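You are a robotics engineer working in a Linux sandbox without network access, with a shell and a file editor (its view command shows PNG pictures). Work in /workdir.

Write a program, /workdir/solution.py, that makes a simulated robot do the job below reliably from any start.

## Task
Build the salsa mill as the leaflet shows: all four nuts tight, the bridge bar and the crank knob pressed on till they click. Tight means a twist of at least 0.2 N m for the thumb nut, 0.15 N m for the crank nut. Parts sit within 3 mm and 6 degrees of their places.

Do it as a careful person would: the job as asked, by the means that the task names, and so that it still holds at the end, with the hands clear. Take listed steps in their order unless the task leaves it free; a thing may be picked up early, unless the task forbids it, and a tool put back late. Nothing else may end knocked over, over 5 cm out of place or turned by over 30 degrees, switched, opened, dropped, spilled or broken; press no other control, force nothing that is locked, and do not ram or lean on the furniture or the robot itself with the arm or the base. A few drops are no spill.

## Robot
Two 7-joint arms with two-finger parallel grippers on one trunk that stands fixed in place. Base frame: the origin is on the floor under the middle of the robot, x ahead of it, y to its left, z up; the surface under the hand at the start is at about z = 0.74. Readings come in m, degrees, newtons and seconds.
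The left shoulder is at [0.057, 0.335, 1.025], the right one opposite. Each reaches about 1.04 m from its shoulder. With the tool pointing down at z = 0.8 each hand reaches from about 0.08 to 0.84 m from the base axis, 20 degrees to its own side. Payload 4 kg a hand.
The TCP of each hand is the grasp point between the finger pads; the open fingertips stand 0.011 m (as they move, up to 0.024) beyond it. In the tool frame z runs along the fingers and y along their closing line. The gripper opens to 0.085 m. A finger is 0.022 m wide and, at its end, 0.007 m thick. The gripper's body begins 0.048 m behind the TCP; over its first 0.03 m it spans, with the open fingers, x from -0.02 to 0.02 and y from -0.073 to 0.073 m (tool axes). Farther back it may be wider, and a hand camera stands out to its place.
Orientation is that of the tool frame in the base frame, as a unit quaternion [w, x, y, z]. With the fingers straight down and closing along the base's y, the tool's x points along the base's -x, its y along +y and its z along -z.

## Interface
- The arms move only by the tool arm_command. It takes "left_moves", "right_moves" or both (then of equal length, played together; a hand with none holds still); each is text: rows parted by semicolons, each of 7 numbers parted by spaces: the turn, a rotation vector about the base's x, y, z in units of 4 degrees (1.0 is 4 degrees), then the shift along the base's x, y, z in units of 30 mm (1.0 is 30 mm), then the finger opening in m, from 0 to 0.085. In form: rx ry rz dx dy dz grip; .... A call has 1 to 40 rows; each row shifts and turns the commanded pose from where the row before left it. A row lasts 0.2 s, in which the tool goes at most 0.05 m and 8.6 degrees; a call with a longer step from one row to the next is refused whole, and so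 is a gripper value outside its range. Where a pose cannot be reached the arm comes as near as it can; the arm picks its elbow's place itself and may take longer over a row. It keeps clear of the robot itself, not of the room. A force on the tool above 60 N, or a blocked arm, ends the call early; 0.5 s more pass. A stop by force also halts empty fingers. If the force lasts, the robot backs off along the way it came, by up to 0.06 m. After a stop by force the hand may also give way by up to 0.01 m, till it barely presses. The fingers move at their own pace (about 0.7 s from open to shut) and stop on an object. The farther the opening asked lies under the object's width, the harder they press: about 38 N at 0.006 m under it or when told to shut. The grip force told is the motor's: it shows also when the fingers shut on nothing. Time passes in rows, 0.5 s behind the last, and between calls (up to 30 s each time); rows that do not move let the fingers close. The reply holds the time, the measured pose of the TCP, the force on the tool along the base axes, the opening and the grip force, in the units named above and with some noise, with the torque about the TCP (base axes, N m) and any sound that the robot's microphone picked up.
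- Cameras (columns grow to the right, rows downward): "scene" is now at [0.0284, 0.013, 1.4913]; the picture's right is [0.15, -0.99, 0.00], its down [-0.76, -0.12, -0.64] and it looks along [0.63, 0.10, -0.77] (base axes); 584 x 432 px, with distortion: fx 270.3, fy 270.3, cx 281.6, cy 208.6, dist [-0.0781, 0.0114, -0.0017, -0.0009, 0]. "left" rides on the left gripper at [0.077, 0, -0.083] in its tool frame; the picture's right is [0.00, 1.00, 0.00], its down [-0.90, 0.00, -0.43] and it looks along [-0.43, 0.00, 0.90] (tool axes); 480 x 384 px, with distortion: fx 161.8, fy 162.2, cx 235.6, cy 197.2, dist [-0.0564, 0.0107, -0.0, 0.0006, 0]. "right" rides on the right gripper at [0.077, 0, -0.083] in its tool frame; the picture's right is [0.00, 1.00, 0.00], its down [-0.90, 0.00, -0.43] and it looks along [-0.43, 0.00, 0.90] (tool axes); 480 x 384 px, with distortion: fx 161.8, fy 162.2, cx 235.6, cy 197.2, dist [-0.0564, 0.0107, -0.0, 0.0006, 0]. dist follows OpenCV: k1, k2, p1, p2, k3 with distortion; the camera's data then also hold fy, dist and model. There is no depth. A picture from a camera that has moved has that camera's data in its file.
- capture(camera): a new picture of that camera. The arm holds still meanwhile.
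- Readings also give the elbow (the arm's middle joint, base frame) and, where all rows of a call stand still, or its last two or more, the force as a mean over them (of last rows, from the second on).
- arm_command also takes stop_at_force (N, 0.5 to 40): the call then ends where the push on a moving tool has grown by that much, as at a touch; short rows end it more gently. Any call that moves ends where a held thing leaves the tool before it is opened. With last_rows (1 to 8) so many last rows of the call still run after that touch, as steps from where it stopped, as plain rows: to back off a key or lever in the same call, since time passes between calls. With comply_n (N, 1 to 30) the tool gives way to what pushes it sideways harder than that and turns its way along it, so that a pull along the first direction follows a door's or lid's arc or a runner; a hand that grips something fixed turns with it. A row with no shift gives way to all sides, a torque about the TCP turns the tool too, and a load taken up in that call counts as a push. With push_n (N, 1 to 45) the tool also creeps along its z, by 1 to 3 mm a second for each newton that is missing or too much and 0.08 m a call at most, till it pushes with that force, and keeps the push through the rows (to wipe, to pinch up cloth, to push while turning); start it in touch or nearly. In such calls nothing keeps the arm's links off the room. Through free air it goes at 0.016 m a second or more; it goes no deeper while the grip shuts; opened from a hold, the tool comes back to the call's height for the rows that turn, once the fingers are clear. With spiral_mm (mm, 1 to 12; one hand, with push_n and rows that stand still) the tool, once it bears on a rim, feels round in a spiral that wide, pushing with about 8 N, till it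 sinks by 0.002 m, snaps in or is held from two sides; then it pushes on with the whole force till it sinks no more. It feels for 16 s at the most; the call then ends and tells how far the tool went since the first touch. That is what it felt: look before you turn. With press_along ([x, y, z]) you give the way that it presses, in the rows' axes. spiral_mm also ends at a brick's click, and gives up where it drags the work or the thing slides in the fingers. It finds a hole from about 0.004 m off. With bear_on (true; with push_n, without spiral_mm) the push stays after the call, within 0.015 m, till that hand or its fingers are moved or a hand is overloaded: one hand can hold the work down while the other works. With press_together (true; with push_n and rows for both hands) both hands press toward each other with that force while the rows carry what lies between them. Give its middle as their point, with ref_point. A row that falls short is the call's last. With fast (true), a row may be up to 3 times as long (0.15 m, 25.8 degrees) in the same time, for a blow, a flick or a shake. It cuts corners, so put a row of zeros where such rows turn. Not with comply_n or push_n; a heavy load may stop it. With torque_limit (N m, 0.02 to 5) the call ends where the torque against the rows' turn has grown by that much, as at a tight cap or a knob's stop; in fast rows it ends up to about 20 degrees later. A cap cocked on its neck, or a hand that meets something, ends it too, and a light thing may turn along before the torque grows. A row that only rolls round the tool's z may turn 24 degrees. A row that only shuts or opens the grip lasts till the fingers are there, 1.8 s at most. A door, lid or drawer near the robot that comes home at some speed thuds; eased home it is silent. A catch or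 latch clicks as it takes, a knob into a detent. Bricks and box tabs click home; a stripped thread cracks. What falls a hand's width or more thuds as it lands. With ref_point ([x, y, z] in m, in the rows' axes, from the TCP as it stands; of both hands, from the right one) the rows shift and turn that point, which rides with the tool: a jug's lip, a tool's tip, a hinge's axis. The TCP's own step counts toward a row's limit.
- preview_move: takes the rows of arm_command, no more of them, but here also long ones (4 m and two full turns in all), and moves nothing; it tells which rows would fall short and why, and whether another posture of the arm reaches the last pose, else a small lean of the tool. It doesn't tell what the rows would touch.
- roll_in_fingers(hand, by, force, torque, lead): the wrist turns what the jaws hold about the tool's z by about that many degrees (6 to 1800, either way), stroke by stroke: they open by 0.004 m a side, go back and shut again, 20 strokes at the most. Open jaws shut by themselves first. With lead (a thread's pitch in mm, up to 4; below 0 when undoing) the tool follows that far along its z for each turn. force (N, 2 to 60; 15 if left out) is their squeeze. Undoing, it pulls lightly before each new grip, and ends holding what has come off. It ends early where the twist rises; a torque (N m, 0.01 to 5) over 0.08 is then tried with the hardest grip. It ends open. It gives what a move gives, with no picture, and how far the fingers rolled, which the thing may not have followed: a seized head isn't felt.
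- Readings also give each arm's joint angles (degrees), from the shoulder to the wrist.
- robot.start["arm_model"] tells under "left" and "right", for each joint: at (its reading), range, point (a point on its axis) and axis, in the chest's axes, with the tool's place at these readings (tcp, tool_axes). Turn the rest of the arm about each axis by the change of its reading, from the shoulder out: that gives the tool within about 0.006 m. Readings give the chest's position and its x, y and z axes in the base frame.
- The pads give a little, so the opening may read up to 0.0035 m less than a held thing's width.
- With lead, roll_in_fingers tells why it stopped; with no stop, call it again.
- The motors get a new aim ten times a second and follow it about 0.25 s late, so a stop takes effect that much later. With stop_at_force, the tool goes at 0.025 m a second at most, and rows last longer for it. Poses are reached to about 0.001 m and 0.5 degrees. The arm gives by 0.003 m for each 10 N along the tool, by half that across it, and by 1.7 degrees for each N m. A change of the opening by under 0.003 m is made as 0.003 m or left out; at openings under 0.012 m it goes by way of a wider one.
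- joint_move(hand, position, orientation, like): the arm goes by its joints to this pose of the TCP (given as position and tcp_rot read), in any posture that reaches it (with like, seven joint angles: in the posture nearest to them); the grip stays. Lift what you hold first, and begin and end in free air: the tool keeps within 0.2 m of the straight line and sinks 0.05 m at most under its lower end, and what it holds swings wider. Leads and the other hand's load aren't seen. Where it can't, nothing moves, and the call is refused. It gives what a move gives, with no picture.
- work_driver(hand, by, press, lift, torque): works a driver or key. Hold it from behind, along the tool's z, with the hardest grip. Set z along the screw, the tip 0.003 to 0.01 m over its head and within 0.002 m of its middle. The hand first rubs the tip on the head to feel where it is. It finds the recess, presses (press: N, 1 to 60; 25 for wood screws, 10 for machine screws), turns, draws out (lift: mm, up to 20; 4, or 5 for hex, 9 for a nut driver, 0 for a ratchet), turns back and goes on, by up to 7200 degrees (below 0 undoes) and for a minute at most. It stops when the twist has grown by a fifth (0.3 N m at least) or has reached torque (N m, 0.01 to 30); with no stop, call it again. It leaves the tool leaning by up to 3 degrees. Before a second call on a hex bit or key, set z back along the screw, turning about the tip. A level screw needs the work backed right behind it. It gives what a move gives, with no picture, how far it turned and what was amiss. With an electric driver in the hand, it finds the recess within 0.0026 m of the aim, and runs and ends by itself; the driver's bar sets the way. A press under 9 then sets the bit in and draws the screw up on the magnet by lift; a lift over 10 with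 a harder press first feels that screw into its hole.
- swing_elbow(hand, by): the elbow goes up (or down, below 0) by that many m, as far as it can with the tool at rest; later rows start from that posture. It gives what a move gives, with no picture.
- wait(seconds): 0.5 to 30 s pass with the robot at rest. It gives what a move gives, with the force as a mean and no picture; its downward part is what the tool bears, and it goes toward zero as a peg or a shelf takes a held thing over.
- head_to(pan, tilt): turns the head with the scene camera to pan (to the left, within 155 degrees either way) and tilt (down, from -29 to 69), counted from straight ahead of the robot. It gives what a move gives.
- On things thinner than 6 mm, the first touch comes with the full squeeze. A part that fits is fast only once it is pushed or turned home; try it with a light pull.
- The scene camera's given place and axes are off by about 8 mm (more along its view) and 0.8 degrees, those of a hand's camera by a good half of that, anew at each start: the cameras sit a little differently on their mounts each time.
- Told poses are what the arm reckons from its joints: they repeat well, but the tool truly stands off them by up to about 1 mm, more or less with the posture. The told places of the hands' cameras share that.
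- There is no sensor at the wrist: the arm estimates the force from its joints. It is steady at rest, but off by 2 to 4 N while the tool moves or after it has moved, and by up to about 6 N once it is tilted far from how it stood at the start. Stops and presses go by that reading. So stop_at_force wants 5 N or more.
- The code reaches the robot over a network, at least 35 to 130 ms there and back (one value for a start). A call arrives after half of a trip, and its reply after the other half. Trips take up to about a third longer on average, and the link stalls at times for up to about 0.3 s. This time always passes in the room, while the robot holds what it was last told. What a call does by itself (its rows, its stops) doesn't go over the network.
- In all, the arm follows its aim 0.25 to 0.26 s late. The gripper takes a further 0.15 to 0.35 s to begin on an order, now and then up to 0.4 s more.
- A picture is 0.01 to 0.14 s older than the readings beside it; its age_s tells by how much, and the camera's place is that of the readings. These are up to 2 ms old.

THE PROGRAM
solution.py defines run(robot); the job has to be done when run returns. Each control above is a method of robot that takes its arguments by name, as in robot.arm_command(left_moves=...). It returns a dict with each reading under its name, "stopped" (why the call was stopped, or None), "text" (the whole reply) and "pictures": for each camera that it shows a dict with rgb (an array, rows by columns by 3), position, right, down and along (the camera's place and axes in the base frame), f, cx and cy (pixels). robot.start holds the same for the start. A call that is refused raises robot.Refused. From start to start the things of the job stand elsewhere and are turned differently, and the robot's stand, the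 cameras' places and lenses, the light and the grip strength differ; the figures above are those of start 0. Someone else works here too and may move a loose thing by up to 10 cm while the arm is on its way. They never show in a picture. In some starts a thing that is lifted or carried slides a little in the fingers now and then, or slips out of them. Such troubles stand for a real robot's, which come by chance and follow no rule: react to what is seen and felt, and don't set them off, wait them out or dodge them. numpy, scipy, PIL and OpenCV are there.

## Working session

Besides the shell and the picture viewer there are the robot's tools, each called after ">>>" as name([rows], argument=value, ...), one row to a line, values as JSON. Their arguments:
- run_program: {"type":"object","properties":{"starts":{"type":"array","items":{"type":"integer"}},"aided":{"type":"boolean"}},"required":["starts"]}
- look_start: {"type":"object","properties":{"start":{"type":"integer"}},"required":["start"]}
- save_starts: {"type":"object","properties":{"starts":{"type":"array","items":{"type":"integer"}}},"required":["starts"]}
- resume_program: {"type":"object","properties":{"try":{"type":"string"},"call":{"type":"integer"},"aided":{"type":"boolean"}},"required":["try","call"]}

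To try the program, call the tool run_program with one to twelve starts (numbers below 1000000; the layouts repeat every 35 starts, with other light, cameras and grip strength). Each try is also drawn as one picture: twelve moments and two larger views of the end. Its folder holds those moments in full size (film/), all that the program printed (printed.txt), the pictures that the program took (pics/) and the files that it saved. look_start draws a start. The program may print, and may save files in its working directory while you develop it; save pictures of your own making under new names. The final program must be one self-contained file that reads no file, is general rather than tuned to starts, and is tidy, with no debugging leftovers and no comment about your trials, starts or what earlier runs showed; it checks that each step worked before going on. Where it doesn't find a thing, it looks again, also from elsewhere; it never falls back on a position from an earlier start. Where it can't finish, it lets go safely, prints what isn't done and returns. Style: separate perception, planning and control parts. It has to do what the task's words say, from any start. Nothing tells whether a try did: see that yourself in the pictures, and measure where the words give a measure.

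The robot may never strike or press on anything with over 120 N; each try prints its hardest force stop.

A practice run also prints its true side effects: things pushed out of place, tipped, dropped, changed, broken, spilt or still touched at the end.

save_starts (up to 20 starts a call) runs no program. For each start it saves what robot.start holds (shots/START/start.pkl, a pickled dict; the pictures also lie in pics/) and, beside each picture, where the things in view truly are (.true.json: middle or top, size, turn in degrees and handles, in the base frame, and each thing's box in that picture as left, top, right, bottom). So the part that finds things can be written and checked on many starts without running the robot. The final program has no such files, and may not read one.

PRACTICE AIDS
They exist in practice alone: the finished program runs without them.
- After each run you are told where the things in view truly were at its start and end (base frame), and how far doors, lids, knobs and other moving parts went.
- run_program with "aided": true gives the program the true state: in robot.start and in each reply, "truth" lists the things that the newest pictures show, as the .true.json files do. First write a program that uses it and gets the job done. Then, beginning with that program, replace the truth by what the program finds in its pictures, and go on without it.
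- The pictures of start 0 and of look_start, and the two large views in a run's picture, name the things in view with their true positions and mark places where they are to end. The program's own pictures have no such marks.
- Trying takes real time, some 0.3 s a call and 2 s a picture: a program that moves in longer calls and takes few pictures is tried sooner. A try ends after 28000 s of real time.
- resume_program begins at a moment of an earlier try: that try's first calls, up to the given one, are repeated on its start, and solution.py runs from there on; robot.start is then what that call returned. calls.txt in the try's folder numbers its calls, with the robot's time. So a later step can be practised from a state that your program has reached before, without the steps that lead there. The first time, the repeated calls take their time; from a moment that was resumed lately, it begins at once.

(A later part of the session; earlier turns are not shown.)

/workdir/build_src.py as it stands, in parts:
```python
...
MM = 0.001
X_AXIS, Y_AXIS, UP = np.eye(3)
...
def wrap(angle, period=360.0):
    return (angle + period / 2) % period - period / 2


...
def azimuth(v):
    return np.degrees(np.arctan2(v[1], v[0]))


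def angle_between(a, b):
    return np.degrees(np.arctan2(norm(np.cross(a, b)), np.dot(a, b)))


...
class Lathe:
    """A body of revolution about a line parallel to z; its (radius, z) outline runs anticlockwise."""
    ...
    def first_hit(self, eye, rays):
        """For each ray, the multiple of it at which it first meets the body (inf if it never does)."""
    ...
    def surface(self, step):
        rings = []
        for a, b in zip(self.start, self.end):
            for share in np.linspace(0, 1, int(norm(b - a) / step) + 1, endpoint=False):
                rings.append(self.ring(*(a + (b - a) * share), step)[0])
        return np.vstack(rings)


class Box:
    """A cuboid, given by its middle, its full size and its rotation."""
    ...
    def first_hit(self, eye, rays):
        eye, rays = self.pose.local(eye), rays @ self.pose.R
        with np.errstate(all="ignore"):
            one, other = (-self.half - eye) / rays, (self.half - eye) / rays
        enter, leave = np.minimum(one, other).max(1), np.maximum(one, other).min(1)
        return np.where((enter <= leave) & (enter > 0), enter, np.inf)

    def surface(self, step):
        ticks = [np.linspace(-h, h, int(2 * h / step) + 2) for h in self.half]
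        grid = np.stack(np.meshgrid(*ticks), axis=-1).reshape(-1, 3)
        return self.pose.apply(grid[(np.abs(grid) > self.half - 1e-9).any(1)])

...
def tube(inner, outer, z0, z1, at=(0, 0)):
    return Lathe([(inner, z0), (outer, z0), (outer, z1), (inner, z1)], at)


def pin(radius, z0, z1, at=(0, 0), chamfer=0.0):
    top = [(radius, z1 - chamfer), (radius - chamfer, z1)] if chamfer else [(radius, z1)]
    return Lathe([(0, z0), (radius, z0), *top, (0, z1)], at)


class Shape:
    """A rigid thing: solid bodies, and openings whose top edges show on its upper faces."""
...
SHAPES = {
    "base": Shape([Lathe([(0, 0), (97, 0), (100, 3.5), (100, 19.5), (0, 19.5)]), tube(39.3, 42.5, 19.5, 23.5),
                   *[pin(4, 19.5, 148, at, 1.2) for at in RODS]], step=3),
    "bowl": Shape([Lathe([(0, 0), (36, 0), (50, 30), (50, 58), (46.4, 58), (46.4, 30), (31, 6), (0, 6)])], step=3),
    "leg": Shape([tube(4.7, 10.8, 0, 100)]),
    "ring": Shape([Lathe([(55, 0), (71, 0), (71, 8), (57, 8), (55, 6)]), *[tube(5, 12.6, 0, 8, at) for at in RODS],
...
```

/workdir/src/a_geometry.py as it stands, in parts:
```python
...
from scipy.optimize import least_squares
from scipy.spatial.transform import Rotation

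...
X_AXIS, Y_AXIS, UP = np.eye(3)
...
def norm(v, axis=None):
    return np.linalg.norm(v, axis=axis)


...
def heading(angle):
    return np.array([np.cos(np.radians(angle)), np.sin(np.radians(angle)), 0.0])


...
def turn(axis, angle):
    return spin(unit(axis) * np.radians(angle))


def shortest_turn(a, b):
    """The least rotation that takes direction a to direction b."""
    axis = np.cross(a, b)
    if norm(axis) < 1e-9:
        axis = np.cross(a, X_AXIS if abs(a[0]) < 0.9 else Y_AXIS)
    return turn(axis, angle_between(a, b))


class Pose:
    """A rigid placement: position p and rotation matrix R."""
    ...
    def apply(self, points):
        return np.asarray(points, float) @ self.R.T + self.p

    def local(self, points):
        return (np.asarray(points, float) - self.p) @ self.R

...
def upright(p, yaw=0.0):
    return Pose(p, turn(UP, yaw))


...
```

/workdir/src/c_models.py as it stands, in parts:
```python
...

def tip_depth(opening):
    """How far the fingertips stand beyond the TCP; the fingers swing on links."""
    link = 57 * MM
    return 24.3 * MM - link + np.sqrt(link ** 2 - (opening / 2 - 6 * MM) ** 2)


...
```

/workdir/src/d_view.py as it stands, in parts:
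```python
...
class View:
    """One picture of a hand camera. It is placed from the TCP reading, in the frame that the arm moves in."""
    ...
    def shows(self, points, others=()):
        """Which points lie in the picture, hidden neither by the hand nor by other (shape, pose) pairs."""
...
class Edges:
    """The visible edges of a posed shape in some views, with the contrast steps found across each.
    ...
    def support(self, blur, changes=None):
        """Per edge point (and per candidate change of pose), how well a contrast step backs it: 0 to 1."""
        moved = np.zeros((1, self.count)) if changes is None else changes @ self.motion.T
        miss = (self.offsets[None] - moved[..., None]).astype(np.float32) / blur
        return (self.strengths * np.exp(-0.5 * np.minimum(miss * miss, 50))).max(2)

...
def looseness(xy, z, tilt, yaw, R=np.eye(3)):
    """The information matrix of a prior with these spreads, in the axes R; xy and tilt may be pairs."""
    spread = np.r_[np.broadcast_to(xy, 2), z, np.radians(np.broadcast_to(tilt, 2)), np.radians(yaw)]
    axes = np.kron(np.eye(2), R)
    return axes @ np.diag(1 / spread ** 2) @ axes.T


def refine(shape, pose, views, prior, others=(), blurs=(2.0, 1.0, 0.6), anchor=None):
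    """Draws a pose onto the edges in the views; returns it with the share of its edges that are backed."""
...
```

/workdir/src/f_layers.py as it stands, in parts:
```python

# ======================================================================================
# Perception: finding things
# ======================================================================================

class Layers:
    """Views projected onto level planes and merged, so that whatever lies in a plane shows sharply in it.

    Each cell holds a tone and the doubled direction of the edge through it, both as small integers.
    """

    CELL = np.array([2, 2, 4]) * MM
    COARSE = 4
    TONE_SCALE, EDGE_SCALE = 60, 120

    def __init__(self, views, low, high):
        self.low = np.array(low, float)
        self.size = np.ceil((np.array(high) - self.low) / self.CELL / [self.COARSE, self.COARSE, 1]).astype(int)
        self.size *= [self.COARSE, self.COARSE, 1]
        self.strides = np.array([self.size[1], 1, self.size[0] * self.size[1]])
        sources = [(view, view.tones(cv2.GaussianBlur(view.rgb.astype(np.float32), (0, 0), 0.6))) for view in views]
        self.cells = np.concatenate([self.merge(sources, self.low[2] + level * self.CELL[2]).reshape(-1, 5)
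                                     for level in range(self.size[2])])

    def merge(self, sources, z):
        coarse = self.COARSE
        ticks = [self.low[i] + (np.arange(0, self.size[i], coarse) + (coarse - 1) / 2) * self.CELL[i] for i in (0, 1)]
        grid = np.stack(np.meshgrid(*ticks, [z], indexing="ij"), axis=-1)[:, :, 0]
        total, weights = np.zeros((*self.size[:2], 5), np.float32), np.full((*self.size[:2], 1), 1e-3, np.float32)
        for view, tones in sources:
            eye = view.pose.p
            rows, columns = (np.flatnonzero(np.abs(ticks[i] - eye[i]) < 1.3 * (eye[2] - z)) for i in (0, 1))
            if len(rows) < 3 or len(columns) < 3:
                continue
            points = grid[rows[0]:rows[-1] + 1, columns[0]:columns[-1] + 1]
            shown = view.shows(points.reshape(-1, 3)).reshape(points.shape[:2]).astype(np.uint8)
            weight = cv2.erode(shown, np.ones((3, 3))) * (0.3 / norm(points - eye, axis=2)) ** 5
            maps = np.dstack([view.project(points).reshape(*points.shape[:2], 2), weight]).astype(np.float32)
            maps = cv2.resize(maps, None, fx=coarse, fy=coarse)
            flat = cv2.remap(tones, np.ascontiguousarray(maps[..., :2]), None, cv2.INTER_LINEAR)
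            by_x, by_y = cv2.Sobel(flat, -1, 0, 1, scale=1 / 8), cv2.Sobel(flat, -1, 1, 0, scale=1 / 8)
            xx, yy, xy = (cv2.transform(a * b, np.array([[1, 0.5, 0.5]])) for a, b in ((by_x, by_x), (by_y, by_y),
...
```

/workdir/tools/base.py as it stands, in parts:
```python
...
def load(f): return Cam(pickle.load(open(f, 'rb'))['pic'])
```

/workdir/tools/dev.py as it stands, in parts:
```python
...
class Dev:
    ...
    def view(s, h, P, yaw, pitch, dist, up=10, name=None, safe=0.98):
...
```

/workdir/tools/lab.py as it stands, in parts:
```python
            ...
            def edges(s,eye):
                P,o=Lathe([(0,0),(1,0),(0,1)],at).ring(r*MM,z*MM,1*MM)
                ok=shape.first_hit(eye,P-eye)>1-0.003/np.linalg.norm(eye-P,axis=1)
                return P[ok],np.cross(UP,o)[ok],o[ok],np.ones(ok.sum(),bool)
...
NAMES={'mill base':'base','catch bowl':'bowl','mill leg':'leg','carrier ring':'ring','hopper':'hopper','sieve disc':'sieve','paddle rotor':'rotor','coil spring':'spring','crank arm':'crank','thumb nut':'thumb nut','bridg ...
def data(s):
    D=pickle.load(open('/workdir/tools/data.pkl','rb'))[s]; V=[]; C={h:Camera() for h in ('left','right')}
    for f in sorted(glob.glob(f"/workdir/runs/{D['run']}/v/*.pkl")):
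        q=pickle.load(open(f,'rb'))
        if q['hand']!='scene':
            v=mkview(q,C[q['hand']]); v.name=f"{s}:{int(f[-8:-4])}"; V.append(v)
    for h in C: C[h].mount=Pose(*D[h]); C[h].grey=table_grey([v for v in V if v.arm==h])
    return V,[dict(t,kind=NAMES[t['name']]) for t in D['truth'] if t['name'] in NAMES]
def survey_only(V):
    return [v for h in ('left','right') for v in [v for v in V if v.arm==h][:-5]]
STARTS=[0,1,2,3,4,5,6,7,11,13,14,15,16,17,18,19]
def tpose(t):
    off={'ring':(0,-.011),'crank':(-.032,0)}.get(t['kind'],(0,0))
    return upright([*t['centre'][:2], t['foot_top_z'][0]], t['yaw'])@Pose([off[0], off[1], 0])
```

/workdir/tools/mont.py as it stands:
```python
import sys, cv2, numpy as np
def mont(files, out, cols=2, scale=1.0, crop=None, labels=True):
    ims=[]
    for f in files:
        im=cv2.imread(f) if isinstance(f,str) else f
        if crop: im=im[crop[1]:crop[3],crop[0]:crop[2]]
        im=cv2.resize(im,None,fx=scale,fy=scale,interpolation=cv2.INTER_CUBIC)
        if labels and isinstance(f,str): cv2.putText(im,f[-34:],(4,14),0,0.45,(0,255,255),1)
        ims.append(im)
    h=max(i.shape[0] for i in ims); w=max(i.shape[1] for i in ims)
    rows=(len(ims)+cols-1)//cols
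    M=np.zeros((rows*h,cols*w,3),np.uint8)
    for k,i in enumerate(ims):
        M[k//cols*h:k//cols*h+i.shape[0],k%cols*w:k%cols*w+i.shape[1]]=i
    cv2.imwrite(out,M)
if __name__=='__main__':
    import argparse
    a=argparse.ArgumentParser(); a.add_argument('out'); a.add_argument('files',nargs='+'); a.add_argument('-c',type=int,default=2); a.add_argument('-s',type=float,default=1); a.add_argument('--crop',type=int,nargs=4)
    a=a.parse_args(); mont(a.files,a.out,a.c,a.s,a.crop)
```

View /workdir/view/m.png

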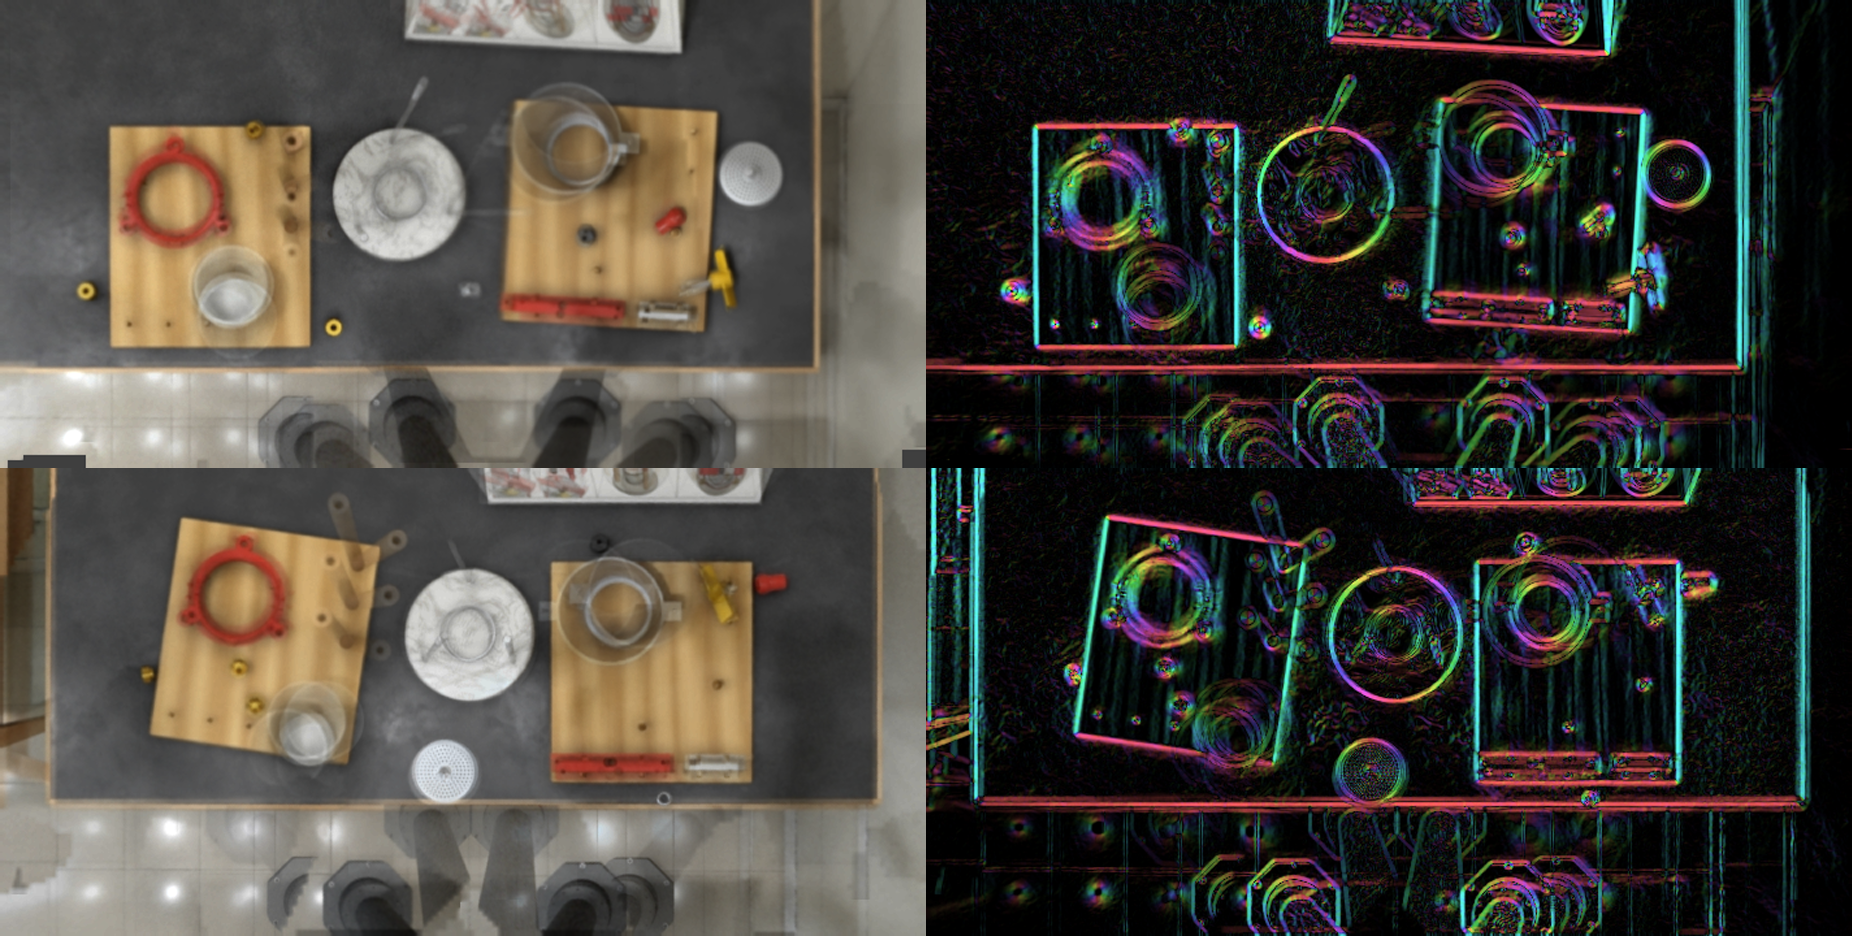

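```bash
cd /workdir && cat > /tmp/t.py <<'E'
import sys; sys.path.insert(0,'/workdir/tools')
from lab import *
from scipy.spatial import ConvexHull
D=pickle.load(open('/workdir/tools/data.pkl','rb'))
for s in STARTS:
    print(s,len(D[s]['truth']),[(NAMES[t['name']],t['tilt'],t['foot_top_z']) for t in D[s]['truth'] if t['name'] in NAMES and t['tilt']>1 and t['name']!='crank knob'],[ (t['tilt'],t['foot_top_z'][0]) for t in D[s]['truth'] if t['name']=='crank knob'])
for k,com in (('rotor',(0,0,.025)),('sieve',(0,0,.003)),('hopper',(0,0,.033)),('bowl',(0,0,.027)),('crank',(.034,0,.005)),('ring',(0,0,.0045)),('knob',(0,0,.025))):
    P=np.vstack([b.surface(1.5*MM) for b in SHAPES[k].bodies]); H=ConvexHull(P); out={}
    for sx,eq in zip(H.simplices,H.equations):
        n=eq[:3]; q=np.array(com)-n*(n@com+eq[3]); A=P[sx]; w=np.linalg.lstsq(np.vstack([A.T,np.ones(3)]),np.r_[q,1],rcond=None)[0]
        if (w>-1e-6).all(): out.setdefault((round(angle_between(-n,UP)),round(-(n@com+eq[3])*1e3)),[]).append(round(azimuth(-n)))
    print(k,{a:b[:4] for a,b in out.items()})
E
python3 /tmp/t.py
```

```text
0 17 [('rotor', 80, [0.739, 0.78])] [(84, 0.743)]
1 16 [('thumb nut', 43, [0.734, 0.769])] []
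2 16 [('hopper', 10, [0.732, 0.839]), ('sieve', 12, [0.739, 0.787])] []
3 16 [] []
4 16 [('rotor', 101, [0.725, 0.777])] []
5 16 [('rotor', 90, [0.739, 0.767])] []
6 16 [] []
7 16 [] []
11 16 [('thumb nut', 56, [0.733, 0.772]), ('thumb nut', 24, [0.736, 0.766]), ('crank nut', 42, [0.733, 0.771])] []
13 17 [('thumb nut', 90, [0.734, 0.771])] [(84, 0.734)]
14 16 [] []
15 16 [('thumb nut', 43, [0.733, 0.769])] []
16 16 [('crank nut', 47, [0.732, 0.772])] []
17 16 [] []
18 16 [('rotor', 14, [0.739, 0.845])] []
19 16 [] []
rotor {(90, 13): [88, 92, -88, -92], (0, 25): [0, 0], (180, 61): [180, 180]}
sieve {(152, 23): [108, 122, 159, -151], (90, 49): [163, 119, 136, 114], (180, 23): [180], (0, 3): [-180, -180]}
hopper {(168, 41): [-90, 90], (68, 61): [140, 97, 96, 139], (81, 62): [-130, 83, 122, 78], (62, 62): [32, -148, 148, -32], (180, 41): [-180, -180], (0, 33): [0]}
bowl {(65, 44): [101, 11, 121, 26], (0, 27): [0, 0], (180, 31): [180]}
crank {(162, 17): [0], (0, 5): [0], (90, 11): [90, -90], (108, 11): [90, -90], (90, 41): [-180], (90, 45): [0], (108, 40): [-180]}
ring {(93, 71): [-163], (180, 12): [180, 180], (90, 71): [107, 75, 73, -13], (90, 93): [-90], (0, 4): [0]}
knob {(84, 13): [50, 4, -168, -147], (0, 25): [0], (180, 19): [180]}
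```

```bash
cd /workdir && python3 - <<'E'
s=open('src/c_models.py').read()
a=s.index("def tip_depth")
hand=s[a:]
head='''

# ======================================================================================
# The things of the job
# ======================================================================================

TABLE_Z, BOARD_Z = 0.740, 0.752
ROD_CIRCLE = 80
RODS = [tuple(ROD_CIRCLE * heading(angle)[:2]) for angle in (90, 210, 330)]

# Tones (brightness, redness, yellowness; see View.tones) with their spreads.
TONES = {"table": ((0, 0, 0), (0.22, 0.07, 0.09)), "wood": ((0.7, 0.23, 0.41), (0.25, 0.07, 0.09)),
         "red": ((0.2, 0.9, 0.28), (0.5, 0.25, 0.18)), "white": ((1.0, 0.01, 0.02), (0.35, 0.08, 0.1)),
         "steel": ((0.5, 0.04, 0.06), (0.35, 0.08, 0.12)), "black": ((-0.5, 0.05, 0.08), (0.25, 0.13, 0.2)),
         "brown": ((0.35, 0.28, 0.45), (0.3, 0.07, 0.1)), "yellow": ((0.35, 0.26, 1.2), (0.5, 0.1, 0.3)),
         "brass": ((0.35, 0.23, 0.82), (0.5, 0.1, 0.2))}


class Kind:
    """A sort of thing.

    period: the turn about its z that leaves it alike; 0 if it is round.
    rests: the ways it can lie, as tilt and azimuth of the direction in it that then points up; usual ones first.
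    roundish: seen from above it is so nearly round that its yaw takes a search of its own.
    either_end: it is alike upside down.
    """

    def __init__(self, name, tone, shape, period=0, rests=(0,), count=1, roundish=False, either_end=False):
        self.name, self.tone, self.shape, self.period, self.count = name, tone, shape, period, count
        self.roundish, self.either_end = roundish, either_end
        rests = [rest if isinstance(rest, tuple) else (rest, 0) for rest in rests]
        self.rests = [turn(UP, about) @ turn(Y_AXIS, tilt) @ UP for tilt, about in rests]


def nut_shape(bore, head):
    return Shape([Lathe([(bore, 0), (8, 0), (8, 6), (head, 6), (head, 16), (bore, 16)])], step=1.2)


def board_shape(middle, fittings):
    """A board with its pegs and blocks, in the frame of the part that lies 12 mm above it on those blocks."""
    return Shape([Box((*middle, -18), (310, 340, 12)), *fittings], step=6)


BASE = Kind("base", "white", Shape([
    Lathe([(0, 0), (97, 0), (100, 3.5), (100, 19.5), (0, 19.5)]), tube(39.3, 42.5, 19.5, 23.5),
    *[pin(4, 19.5, 148, at, 1.2) for at in RODS]], step=3), period=120, roundish=True)
BOWL = Kind("bowl", "white", Shape([
    Lathe([(0, 0), (36, 0), (50, 30), (50, 58), (46.4, 58), (46.4, 30), (31, 6), (0, 6)])], step=3), rests=(0, 65, 180))
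LEG = Kind("leg", "brown", Shape([tube(4.7, 10.8, 0, 100)]), rests=(0, 90), count=3, either_end=True)
RING = Kind("ring", "red", Shape([
    Lathe([(55, 0), (71, 0), (71, 8), (57, 8), (55, 6)]), *[tube(5, 12.6, 0, 8, at) for at in RODS],
    *[Box((x, y, 12), (6, 5, 8)) for x in (-67, 67) for y in (-10, 10)]], step=2.5),
    period=360, rests=(0, 180), roundish=True)
THUMB_NUT = Kind("thumb nut", "brass", nut_shape(4.4, 12.5), rests=(0, 90, 180), count=3)
HOPPER = Kind("hopper", "steel", Shape([
    Lathe([(43.6, 0), (52, 0), (54, 3), (54, 20), (61, 20), (61, 23), (57, 24), (67.6, 60), (64.5, 60), (51.2, 20),
           (51.2, 4), (43.6, 4)]),
    *[Box((x, 0, 58.5), (25, 23.6, 3)) for x in (-77.5, 77.5)], *[pin(3, 60, 74, (x, 0), 1) for x in (-80, 80)],
    *[Box((x, 0, 23), (14, 10, 5)) for x in (-64, 64)]], step=3),
    period=180, rests=(0, (70, 90), (168, 90)), roundish=True)
SIEVE = Kind("sieve", "white", Shape([pin(49.3, 0, 3), pin(7.7, 3, 26, chamfer=1.5)], step=2.5), rests=(0, 152))
ROTOR = Kind("rotor", "yellow", Shape([
    Lathe([(9.3, 0), (13, 0), (13, 30), (0, 30), (0, 26), (9.3, 26)]), pin(6.2, 30, 66), Box((0, 0, 70), (8, 8, 8)),
    pin(2.4, 74, 86, chamfer=0.7),
    *[Box((28 * side, 0, 8.6), (34, 25.8, 2.6), turn(X_AXIS, 32 * side)) for side in (-1, 1)]]),
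    period=180, rests=(0, (90, 90)))
SPRING = Kind("spring", "steel", Shape([tube(7.4, 9.8, 0, 22)], step=1.2), rests=(0, 90), either_end=True)
BAR = Kind("bar", "red", Shape([Box((0, 0, 4), (180, 26, 8))],
                               [pin(7.5, 0, 8), *[pin(3.7, 0, 8, (x, 0)) for x in (-80, 80)]]),
           period=180, rests=(0, (90, 90)), either_end=True)
CRANK = Kind("crank", "white", Shape([Box((32, 0, 4), (86, 22, 8)), pin(3.7, 8, 32, (64, 0), 1)],
                                     [Box((0, 0, 4), (9.3, 9.3, 8))], step=1.5),
             period=360, rests=(0, (99, 90), (99, -90), 162))
KNOB = Kind("knob", "red", Shape([
    Lathe([(4.5, 0), (10.3, 0), (10.8, 23), (14, 33), (14, 38), (8.5, 44), (0, 44), (0, 26), (4.5, 26)])], step=1.5),
    rests=(83.6, 0, 180))
CRANK_NUT = Kind("crank nut", "black", nut_shape(3.6, 13.2), rests=(0, 90, 180))
PARTS = [BASE, RING, BAR, HOPPER, BOWL, SIEVE, CRANK, LEG, ROTOR, KNOB, THUMB_NUT, CRANK_NUT, SPRING]

LEAFLET = Kind("leaflet", "white", Shape([Box((77, 0, 131), (4, 424, 302), turn(Y_AXIS, 30))], step=8), period=360)
BOARDS = {
    RING: Kind("ring's board", "wood", board_shape((51, -57), [
        *[pin(3, -12, 6, (x, -191)) for x in (-75, -15, 45)], *[pin(3, -12, 18, (175, y)) for y in (-41, 19, 79)],
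        *[Box(63 * heading(angle) - 6 * UP, (15, 15, 12)) for angle in (30, 150, 270)]]), period=360),
    BAR: Kind("bar's board", "wood", board_shape((60, 144), [
        pin(5, -12, 6, (46, 60)), pin(7, -12, 6, (161, 125)), pin(3, -12, 6, (180, 280)), pin(3, -12, 6, (180, 220)),
        *[Box((x, 0, -6), (12, 34, 12)) for x in (-47, 47, 135, 175)]]), period=360),
}


'''
open('src/c_models.py','w').write(head+hand)
s=open('tools/lab.py').read()
s+="KINDS={k.name:k for k in PARTS}; SHAPES={k.name:k.shape for k in PARTS}\n"
open('tools/lab.py','w').write(s)
s=open('src/a_geometry.py').read()
s=s.replace("from scipy.spatial.transform","from scipy.spatial import cKDTree\nfrom scipy.spatial.transform")
open('src/a_geometry.py','w').write(s)
s=open('src/f_layers.py').read()
s=s.replace('''class Layers:''','''def tone_belief(tones, name):
    """How surely tones are of this name rather than the table's or a board's: 0 to 1."""
    def likeness(key):
        middle, spread = np.float32(TONES[key])
        return np.exp(-0.5 * (((tones - middle) / spread) ** 2).sum(-1))
    own = likeness(name)
    return own / (own + sum(likeness(key) for key in ("table", "wood") if key != name) + 0.02)


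@functools.cache
def top_view(kind, up):
    """What shows from above of a thing that rests with this direction up, counted from the level it rests on.

    Returns its pose, points on its level edges with their directions, and points on its faces, innermost first.
    """
    R = shortest_turn(np.array(up), UP)
    shape = kind.shape
    pose = Pose([*-(R @ shape.middle)[:2], -(shape.cloud @ R[2]).min()], R)
    eye = pose.local(UP * 3 + X_AXIS * MM)
    points, tangents, _, outline = shape.edges(eye)
    points, tangents = pose.apply(points), tangents @ R.T
    faces = np.vstack([body.surface(shape.step) for body in shape.bodies])
    faces = pose.apply(faces[shape.first_hit(eye, faces - eye) > 1 - 0.3 * MM / 3])
    faces = faces[faces[:, 2] < 0.11]
    depth = cKDTree(points[:, :2]).query(faces[:, :2])[0]
    order = np.argsort(-np.minimum(depth, 12 * MM) + 0.01 * faces[:, 2])[:max(len(faces) // 2, 1)]
    level = np.flatnonzero((np.abs(tangents[:, 2]) < 0.7) & (points[:, 2] < 0.11))
    level = level[spread_out(len(level), 96)]
    return pose, points[level], np.arctan2(tangents[level, 1], tangents[level, 0]), faces[order[spread_out(len(order), 16)]]


def spread_out(total, count):
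    """Indices of which every leading run is spread evenly over the total."""
    return (np.arange(count) * 0.618034 % 1 * total).astype(int)


class Layers:''')
s+='''
    def index(self, offsets):
        return np.round(offsets / self.CELL).astype(int) @ self.strides

    def position(self, index):
        level, rest = np.divmod(index, self.strides[2])
        return self.low + np.stack([*np.divmod(rest, self.strides[0]), level], axis=-1) * self.CELL

    @functools.lru_cache(maxsize=1)
    def belief(self, tone):
        """Per cell, how surely it has this tone: 0 to 255."""
        steps = np.arange(64, dtype=np.uint8) * 4 + 2
        table = tone_belief(np.stack(np.meshgrid(*[steps.view(np.int8)] * 3, indexing="ij"), -1) / self.TONE_SCALE, tone)
        return (table * 255).astype(np.uint8)[tuple(self.cells[:, :3].view(np.uint8).T >> 2)]

    def matches(self, kind, up, highest, free):
        """Scores and poses for a thing that rests with this direction up, no higher than given, at free cells."""
        pose, points, directions, faces = top_view(kind, tuple(up))
        belief = self.belief(kind.tone)
        first = self.index(faces[0] * UP)
        levels = int((highest - self.low[2]) / self.CELL[2]) + 1
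        window = np.s_[first:first + levels * self.strides[2]]
        anchors = first + np.flatnonzero((belief[window] > 100) & free[window])
        if not len(anchors):
            return []
        span = 360 if abs(up[2]) < 0.9999 else 0 if kind.roundish else kind.period
        found = []
        for yaw in np.arange(0, max(span, 1), np.clip(np.degrees(5 * MM / kind.shape.radius), 3, 20)):
            R = turn(UP, yaw)
            feet = anchors - self.index(R @ faces[0])
            to_faces, to_edges = self.index(faces @ R.T), self.index(points @ R.T)
            doubled = 2 * (directions + np.radians(yaw))
            tone, edge = np.zeros((2, len(feet)), np.float32)
            for stage in range(4):
                some_faces, some = np.s_[(0, 2, 4, 8)[stage]:2 << stage], np.s_[(0, 8, 24, 48)[stage]:(8, 24, 48, 96)[stage]]
                tone += belief.take(feet[:, None] + to_faces[some_faces], mode="clip").sum(1) / 255
                cells = self.cells.take(feet[:, None] + to_edges[some], axis=0, mode="clip")
                edge -= (cells[..., 3] @ np.cos(doubled[some]) + cells[..., 4] @ np.sin(doubled[some])) / self.EDGE_SCALE
                score = edge / some.stop * (0.3 + 0.7 * tone / some_faces.stop)
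                keep = max(len(feet) // 6, 60)
                if len(feet) > keep:
                    best = np.argpartition(-score, keep)[:keep]
                    feet, tone, edge, score = feet[best], tone[best], edge[best], score[best]
            found += [(score[i], feet[i], yaw) for i in np.argsort(-score)[:40]]
        found.sort(reverse=True)
        return [(score, upright(self.position(foot), yaw) @ pose) for score, foot, yaw in found[:200]]
'''
open('src/f_layers.py','w').write(s)
E
cat > /tmp/t.py <<'E'
import sys; sys.path.insert(0,'/workdir/tools')
from lab import *
import time
for s in map(int,sys.argv[1:]):
    V,T=data(s); V=survey_only(V); t0=time.time()
    L=Layers(V,(.26,-.66,.74),(.98,.76,.868)); print(s,round(time.time()-t0,1),L.size)
    free=np.ones(len(L.cells),bool)
    for k in [LEAFLET]+PARTS:
        t0=time.time(); M=sorted([m for u in k.rests[:2 if k is ROTOR else 1] for m in L.matches(k,u,.765,free)],key=lambda m:-m[0]); out=[]
        for sc,p in M:
            c=p.apply(k.shape.middle)
            if all(norm(c-q)>.015 for _,q in out): out.append((sc,c))
        tr=[np.array(t['centre']) for t in T if t['kind']==k.name] or [np.zeros(3)]
        print(f' {k.name:10s} {time.time()-t0:.1f}s',' '.join(f'{sc:.2f}:{min(norm(c-q) for q in tr)*1e3:.0f}' for sc,c in out[:5]), out[0][1] if k is LEAFLET else '')
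E
python3 /tmp/t.py 0 13
```

```text
0 3.4 [360 712  32]
 leaflet    12.9s 0.92:1197 0.86:988 0.86:1308 0.86:993 0.85:1021 [ 0.818  -0.068   0.8718]
 base       0.1s 0.62:2 
 ring       0.3s 0.50:17 
 bar        0.4s 0.71:1 0.47:17 
 hopper     0.4s 0.47:1 
 bowl       0.2s 0.53:1 
 sieve      0.1s 0.75:1 
 crank      9.6s 0.67:1 0.40:19 0.40:15 0.32:433 0.32:416 
 leg        0.2s 0.48:44 0.39:49 
 rotor      0.5s 0.45:3 0.27:70 0.26:43 0.21:60 0.16:46 
 knob       0.4s 0.60:1 0.49:265 0.41:165 0.40:163 0.40:266 
 thumb nut  0.1s 0.86:1 0.79:1 0.70:4 0.67:33 
 crank nut  0.2s 0.21:365 0.20:277 0.19:286 0.18:250 
 spring     0.4s 0.52:267 0.49:1 
13 2.7 [360 712  32]
 leaflet    19.2s 0.87:1003 0.87:1020 0.87:1027 0.87:1039 0.87:1014 [0.364  0.336  0.8718]
 base       0.2s 0.67:2 
 ring       0.2s 0.48:16 
 bar        0.5s 0.77:0 0.49:20 0.45:16 
 hopper     0.3s 0.50:5 0.39:13 
 bowl       0.4s 0.54:1 
 sieve      0.3s 0.73:1 
 crank      9.3s 0.61:0 0.36:18 0.34:16 0.29:464 0.29:21 
 leg        0.1s 0.32:150 0.31:312 0.27:540 0.27:156 0.26:6 
 rotor      0.7s 0.38:1 0.17:41 0.16:38 0.15:55 0.15:50 
 knob       0.5s 0.55:1 0.45:420 0.43:330 
 thumb nut  0.1s 0.72:1 0.66:1 0.48:15 
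 crank nut  0.2s 0.33:2 0.21:649 0.21:555 0.20:30 0.20:722 
 spring     0.4s 0.61:1 0.47:65 0.47:16 0.43:759 0.43:998 
```

```bash
cd /workdir && python3 - <<'E'
s=open('src/f_layers.py').read()
a=s.index("def tone_belief"); b=s.index("@functools.cache\ndef top_view")
s=s[:a]+'''def tone_belief(tones, name, backdrop):
    """How surely tones are of this name rather than of their backdrop: 0 to 1."""
    own, other = (np.exp(-0.5 * (((tones - TONES[key][0]) / TONES[key][1]) ** 2).sum(-1)) for key in (name, backdrop))
    return own / (own + other + 0.02)


'''+s[b:]
a=s.index("    @functools.lru_cache(maxsize=1)"); b=s.index("    def matches")
s=s[:a]+'''    def level(self, z):
        first = self.index(UP * (z - self.low[2]))
        return self.cells[first:first + self.strides[2]].reshape(*self.size[:2], 5)

    def belief(self, tone):
        """Per cell, how surely it has this tone: 0 to 255."""
        if tone != self.believed[0]:
            steps = (np.arange(64, dtype=np.uint8) * 4 + 2).view(np.int8) / self.TONE_SCALE
            tones = np.stack(np.meshgrid(steps, steps, steps, indexing="ij"), axis=-1)
            table = np.uint8([tone_belief(tones, tone, backdrop) * 255 for backdrop in ("table", "wood")])
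            on_wood = np.tile(self.wood.ravel(), self.size[2])
            self.believed = tone, table[(on_wood, *(self.cells[:, :3].view(np.uint8).T >> 2))]
        return self.believed[1]

    def table_bounds(self):
        """The table's front edge and its right and left ends, from the long straight edges at its level."""
        running = self.level(TABLE_Z)[..., 3] / self.EDGE_SCALE
        x, y = (self.low[i] + np.arange(self.size[i]) * self.CELL[i] for i in (0, 1))
        rows = np.percentile(ndimage.maximum_filter1d(running, 7, axis=0)[:, np.abs(y) < 0.45], 25, axis=1)
        front = x[np.argmax(rows * (x < 0.55))] if rows[x < 0.55].max() > 0.3 else x[0]
        columns = np.percentile(ndimage.maximum_filter1d(-running, 7, axis=1)[(x > front) & (x < 0.9)], 25, axis=0)
        ends = np.r_[y[0], y[(columns > 0.4) & (np.abs(y) > 0.4)], y[-1]]
        return front, ends[ends < 0].max(), ends[ends > 0].min()

'''+s[b:]
s=s.replace('''                                     for level in range(self.size[2])])
''','''                                     for level in range(self.size[2])])
        wooden = tone_belief(self.level(BOARD_Z)[..., :3] / self.TONE_SCALE, "wood", "table") > 0.5
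        self.wood = (cv2.blur(wooden.astype(np.float32), (25, 25)) > 0.4).astype(np.uint8)
        self.believed = None, None
''')
s=s.replace('''    def matches(self, kind, up, highest, free):''','''    def matches(self, kind, up, yaws, highest, free):''')
s=s.replace('''        span = 360 if abs(up[2]) < 0.9999 else 0 if kind.roundish else kind.period
''','')
s=s.replace("for yaw in np.arange(0, max(span, 1), np.clip(np.degrees(5 * MM / kind.shape.radius), 3, 20)):","for yaw in yaws:")
open('src/f_layers.py','w').write(s)
E
cat > src/g_search.py <<'E'


class Thing:
    """A thing of some kind at a pose; score tells how well the pictures back that pose."""

    def __init__(self, kind, pose, score=1.0):
        self.kind, self.pose, self.score = kind, pose, score

    @property
    def middle(self):
        return self.pose.apply(self.kind.shape.middle)

    @property
    def cloud(self):
        return self.pose.apply(self.kind.shape.cloud)

    def near(self, other, gap=0.0):
        return norm(self.middle - other.middle) < self.kind.shape.radius + other.kind.shape.radius + gap

    def overlaps(self, other):
        if not self.near(other):
            return False
        small, large = sorted((self.cloud, other.cloud), key=len)
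        return np.isfinite(cKDTree(large).query(small, distance_upper_bound=3 * MM)[0]).mean() > 0.4


def blockers(thing, things):
    """The (shape, pose) pairs that may hide some of a thing."""
    return [(other.kind.shape, other.pose) for other in things
            if other is not thing and other.kind.tone != "wood" and other.near(thing, 0.1)]


def best_views(thing, views, count):
    sample_points = thing.cloud[spread_out(len(thing.kind.shape.cloud), 30)]
    worth = [view.shows(sample_points).mean() / norm(view.pose.p - thing.middle) ** 2 for view in views]
    return [views[i] for i in np.argsort(worth)[::-1][:count] if worth[i] > 0]


def best_yaw(thing, views, others, step=5):
    """The thing's pose turned about its own axis to where the edges back it best."""
    def backing(pose):
        edges = Edges(thing.kind.shape, pose, views, 4, others)
        return edges.support(1.5).mean() if edges.count else 0
    return max((thing.pose @ upright((0, 0, 0), yaw) for yaw in np.arange(0, thing.kind.period, step)), key=backing)


def leaning(kind):
    """Directions that point up when a thing leans on a board's edge."""
    most = min(np.degrees(np.arctan2(BOARD_Z - TABLE_Z, kind.shape.radius)), 45)
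    ups = []
    for rest in kind.rests[:2 if kind.shape.radius < 0.06 else 1]:
        for angle, about in itertools.product((most / 2, most), np.arange(0, 360, 45) if kind.period else (90, 270)):
            up = shortest_turn(UP, rest) @ turn(heading(about), angle) @ UP
            if kind.period:
                ups.append(up)
            elif all(abs(angle_between(up, UP) - angle_between(other, UP)) > 2 for other in ups):
                ups.append(up)
    return ups


class Search:
    """A search for things within a box of space, in some views, beside the things that are known."""

    SURE, PLAUSIBLE = 0.66, 0.4

    def __init__(self, views, low, high, known=()):
        self.views, self.layers, self.known = views, Layers(views, low, high), []
        self.free = np.ones(self.layers.size[[2, 0, 1]], bool)
        for thing in known:
            self.add(thing)

    def keep_within(self, front, right, left):
        x, y = (self.layers.low[i] + np.arange(self.layers.size[i]) * self.layers.CELL[i] for i in (0, 1))
        self.free &= (x > front - 0.015)[:, None] & (y > right - 0.015) & (y < left + 0.015)

    def add(self, thing):
        """Takes a thing as known, so that nothing is looked for in it or right under it."""
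        self.known.append(thing)
        cells = np.round((thing.cloud - self.layers.low) / self.layers.CELL).astype(int)
        cells = cells[((cells >= 0) & (cells < self.layers.size)).all(1)]
        taken = np.zeros_like(self.free)
        taken[cells[:, 2], cells[:, 0], cells[:, 1]] = True
        self.free &= ~ndimage.maximum_filter(taken, size=(3 if thing.kind.tone != "wood" else 1, 3, 3))

    def fit(self, kind, pose):
        thing = Thing(kind, pose)
        views, others = best_views(thing, self.views, 5), blockers(thing, self.known)
        prior = looseness(5 * MM, 4 * MM, 8, 8)
        if kind.roundish:
            thing.pose, _ = refine(kind.shape, pose, views, prior, others, blurs=(2.5, 1.2))
            thing.pose = best_yaw(thing, views[:3], others)
        thing.pose, thing.score = refine(kind.shape, thing.pose, views, prior, others, blurs=(2.0, 1.3, 0.8, 0.6))
        return thing

    def candidates(self, kind, ups, highest, count):
        matches = []
        for up in ups:
            span = 360 if abs(up[2]) < 0.9999 else 0 if kind.roundish else kind.period
            step = np.clip(np.degrees(5 * MM / kind.shape.radius), 3, 20) * (8 if kind.roundish else 1)
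            yaws = np.arange(-30, 31, 3) if kind is LEAFLET else np.arange(0, max(span, 1), step)
            matches += self.layers.matches(kind, up, yaws, highest, self.free.ravel())
        picked = []
        for score, pose in sorted(matches, key=lambda match: -match[0]):
            guess = Thing(kind, pose, score)
            twins = [other for other in picked if norm(other.middle - guess.middle) < kind.shape.radius * 0.7]
            if len(picked) == count or score < 0.12:
                break
            if len(twins) < 3 and all(angle_between(other.pose.axis, pose.axis) > 25 for other in twins):
                picked.append(guess)
        return picked

    def find(self, kind, count=1, expected=(), highest=BOARD_Z + 0.014):
        """Up to count things of a kind: first where they are expected, then resting in ever less usual ways."""
        fits, found = [self.fit(kind, pose) for pose in expected], []
        for ups in ([], kind.rests[:1], kind.rests[1:], leaning(kind)):
            for guess in self.candidates(kind, ups, highest, 3 * count + 2):
                thing = self.fit(kind, guess.pose)
                thing.match = guess.score
                fits.append(thing)
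            found = []
            for thing in sorted(fits, key=lambda fit: -fit.score):
                if len(found) < count and thing.score > self.PLAUSIBLE and not any(map(thing.overlaps, self.known + found)):
                    found.append(thing)
            if len(found) == count and found[-1].score > self.SURE:
                break
        self.fits = fits
        for thing in found:
            self.add(thing)
        return found
E
cat > /tmp/t.py <<'E'
import sys; sys.path.insert(0,'/workdir/tools')
from lab import *
import time
def tc(t): return tpose(t).apply(KINDS[t['kind']].shape.middle) if t['tilt']<2 else np.array(t['centre'])
for s in map(int,sys.argv[1:]):
    V,T=data(s); V=survey_only(V); t0=time.time()
    S=Search(V,(.26,-.72,.74),(1.0,.8,.868)); b=S.layers.table_bounds(); S.keep_within(*b); print(s,round(time.time()-t0,1),np.round(b,3))
    t0=time.time(); g=S.candidates(LEAFLET,[UP],TABLE_Z,3); f=[S.fit(LEAFLET,x.pose) for x in g]; print(' leaflet',round(time.time()-t0,1),[(round(float(x.score),2),round(y.score,2),y.pose.p.round(3),round(y.pose.yaw),round(y.pose.tilt)) for x,y in zip(g,f)][:2]); S.add(f[0]); board={}
    for k in PARTS:
        t0=time.time(); exp=[board[RING].pose@Pose([.175,y,-.012]) for y in (-.041,.019,.079)] if k is LEG else []
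        F=S.find(k,k.count,exp); tr=[t for t in T if t['kind']==k.name]
        def d(x):
            if not tr: return f'{x.score:.2f}/{getattr(x,"match",0):.2f}:? t{x.pose.tilt:.0f}'
            t=min(tr,key=lambda t:norm(tc(t)-x.middle)); return f'{x.score:.2f}/{getattr(x,"match",0):.2f}:{norm(tc(t)-x.middle)*1e3:.0f} t{x.pose.tilt:.0f}/{t["tilt"]}'+(f' y{wrap(x.pose.yaw-t["yaw"],k.period):.0f}' if k.period else '')
        rest=[x for x in sorted(S.fits,key=lambda x:-x.score) if all(norm(x.middle-y.middle)>.015 for y in F)]
        print(f' {k.name:10s} {time.time()-t0:.1f}s',' | '.join(map(d,F)),'  next:',d(rest[0]) if rest else '')
        if k in BOARDS:
            fs=[S.fit(BOARDS[k],F[0].pose@upright((0,0,0),a)) for a in np.arange(0,360,120 if k is RING else 180)]; board[k]=max(fs,key=lambda x:x.score); S.add(board[k]); print('   board',[round(x.score,2) for x in fs],round(board[k].pose.p[2],4))
E
python3 /tmp/t.py 0 13
```

```text
0 3.0 [ 0.388 -0.482  0.78 ]
 leaflet 0.4 [(0.85, np.float64(0.66), array([ 0.894, -0.063,  0.742]), -5, 3), (0.65, np.float64(0.57), array([0.393, 0.578, 0.744]), 0, 1)]
 base       16.1s 0.66/0.57:1 t0/0 y-0   next: 
 ring       8.4s 0.59/0.48:9 t180/0 y-147   next: 
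   board [np.float64(0.18), np.float64(0.1), np.float64(0.11)] 0.7689
 bar        0.5s 0.69/0.71:1 t2/0 y-0   next: 
   board [np.float64(0.2), np.float64(0.54)] 0.7614
 hopper     41.4s 0.54/0.47:0 t0/0 y-0   next: 0.29/0.22:302 t76/0 y-43
 bowl       0.5s 0.69/0.53:2 t0/0   next: 
 sieve      0.3s 0.69/0.75:1 t0/0   next: 
 crank      2.8s 0.70/0.32:413 t37/0 y2   next: 0.68/0.68:1 t1/0 y-0
 leg        10.9s 0.63/0.46:1 t1/0 | 0.63/0.48:1 t1/0 | 0.63/0.39:457 t92/0   next: 0.49/0.39:484 t83/0
 rotor      5.8s 0.58/0.45:1 t79/80 y-1   next: 0.32/0.26:36 t4/80 y-5
 knob       3.2s 0.63/0.56:1 t86/84   next: 0.42/0.37:260 t77/84
 thumb nut  2.9s 0.73/0.67:2 t2/0 | 0.67/0.72:2 t3/0 | 0.58/0.70:2 t4/0   next: 0.44/0.66:26 t8/0
 crank nut  0.3s 0.73/0.40:2 t4/0   next: 
 spring     0.6s 0.67/0.49:1 t5/0   next: 0.58/0.40:199 t34/0
13 3.1 [ 0.438 -0.582  0.682]
 leaflet 0.4 [(0.86, np.float64(0.65), array([ 0.91 , -0.205,  0.743]), 1, 3), (0.31, np.float64(0.2), array([ 0.182, -0.179,  0.747]), -5, 2)]
 base       1.0s 0.67/0.67:1 t0/0 y0   next: 
 ring       2.2s 0.68/0.48:2 t0/0 y-0   next: 
   board [np.float64(0.54), np.float64(0.08), np.float64(0.12)] 0.7606
 bar        0.5s 0.71/0.77:0 t1/0 y-0   next: 
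   board [np.float64(0.21), np.float64(0.58)] 0.7618
 hopper     1.5s 0.73/0.51:0 t0/0 y0   next: 
 bowl       0.4s 0.75/0.54:2 t0/0   next: 
 sieve      0.2s 0.82/0.73:0 t1/0   next: 
 crank      2.7s 0.69/0.61:1 t1/0 y-0   next: 0.39/0.29:462 t10/0 y-179
 leg        12.2s 0.76/0.26:2 t0/0 | 0.66/0.00:2 t0/0 | 0.64/0.00:2 t0/0   next: 0.52/0.41:483 t82/0
 rotor      0.4s 0.71/0.38:1 t0/0 y0   next: 
 knob       0.6s 0.73/0.55:1 t85/84   next: 0.43/0.45:419 t94/84
 thumb nut  2.4s 0.76/0.60:2 t5/0 | 0.70/0.55:3 t2/0 | 0.60/0.45:4 t66/90   next: 0.45/0.47:23 t85/90
 crank nut  2.5s 0.58/0.33:1 t3/0   next: 0.49/0.32:721 t124/0
 spring     0.4s 0.76/0.61:0 t2/0   next: 0.61/0.47:16 t7/0
```

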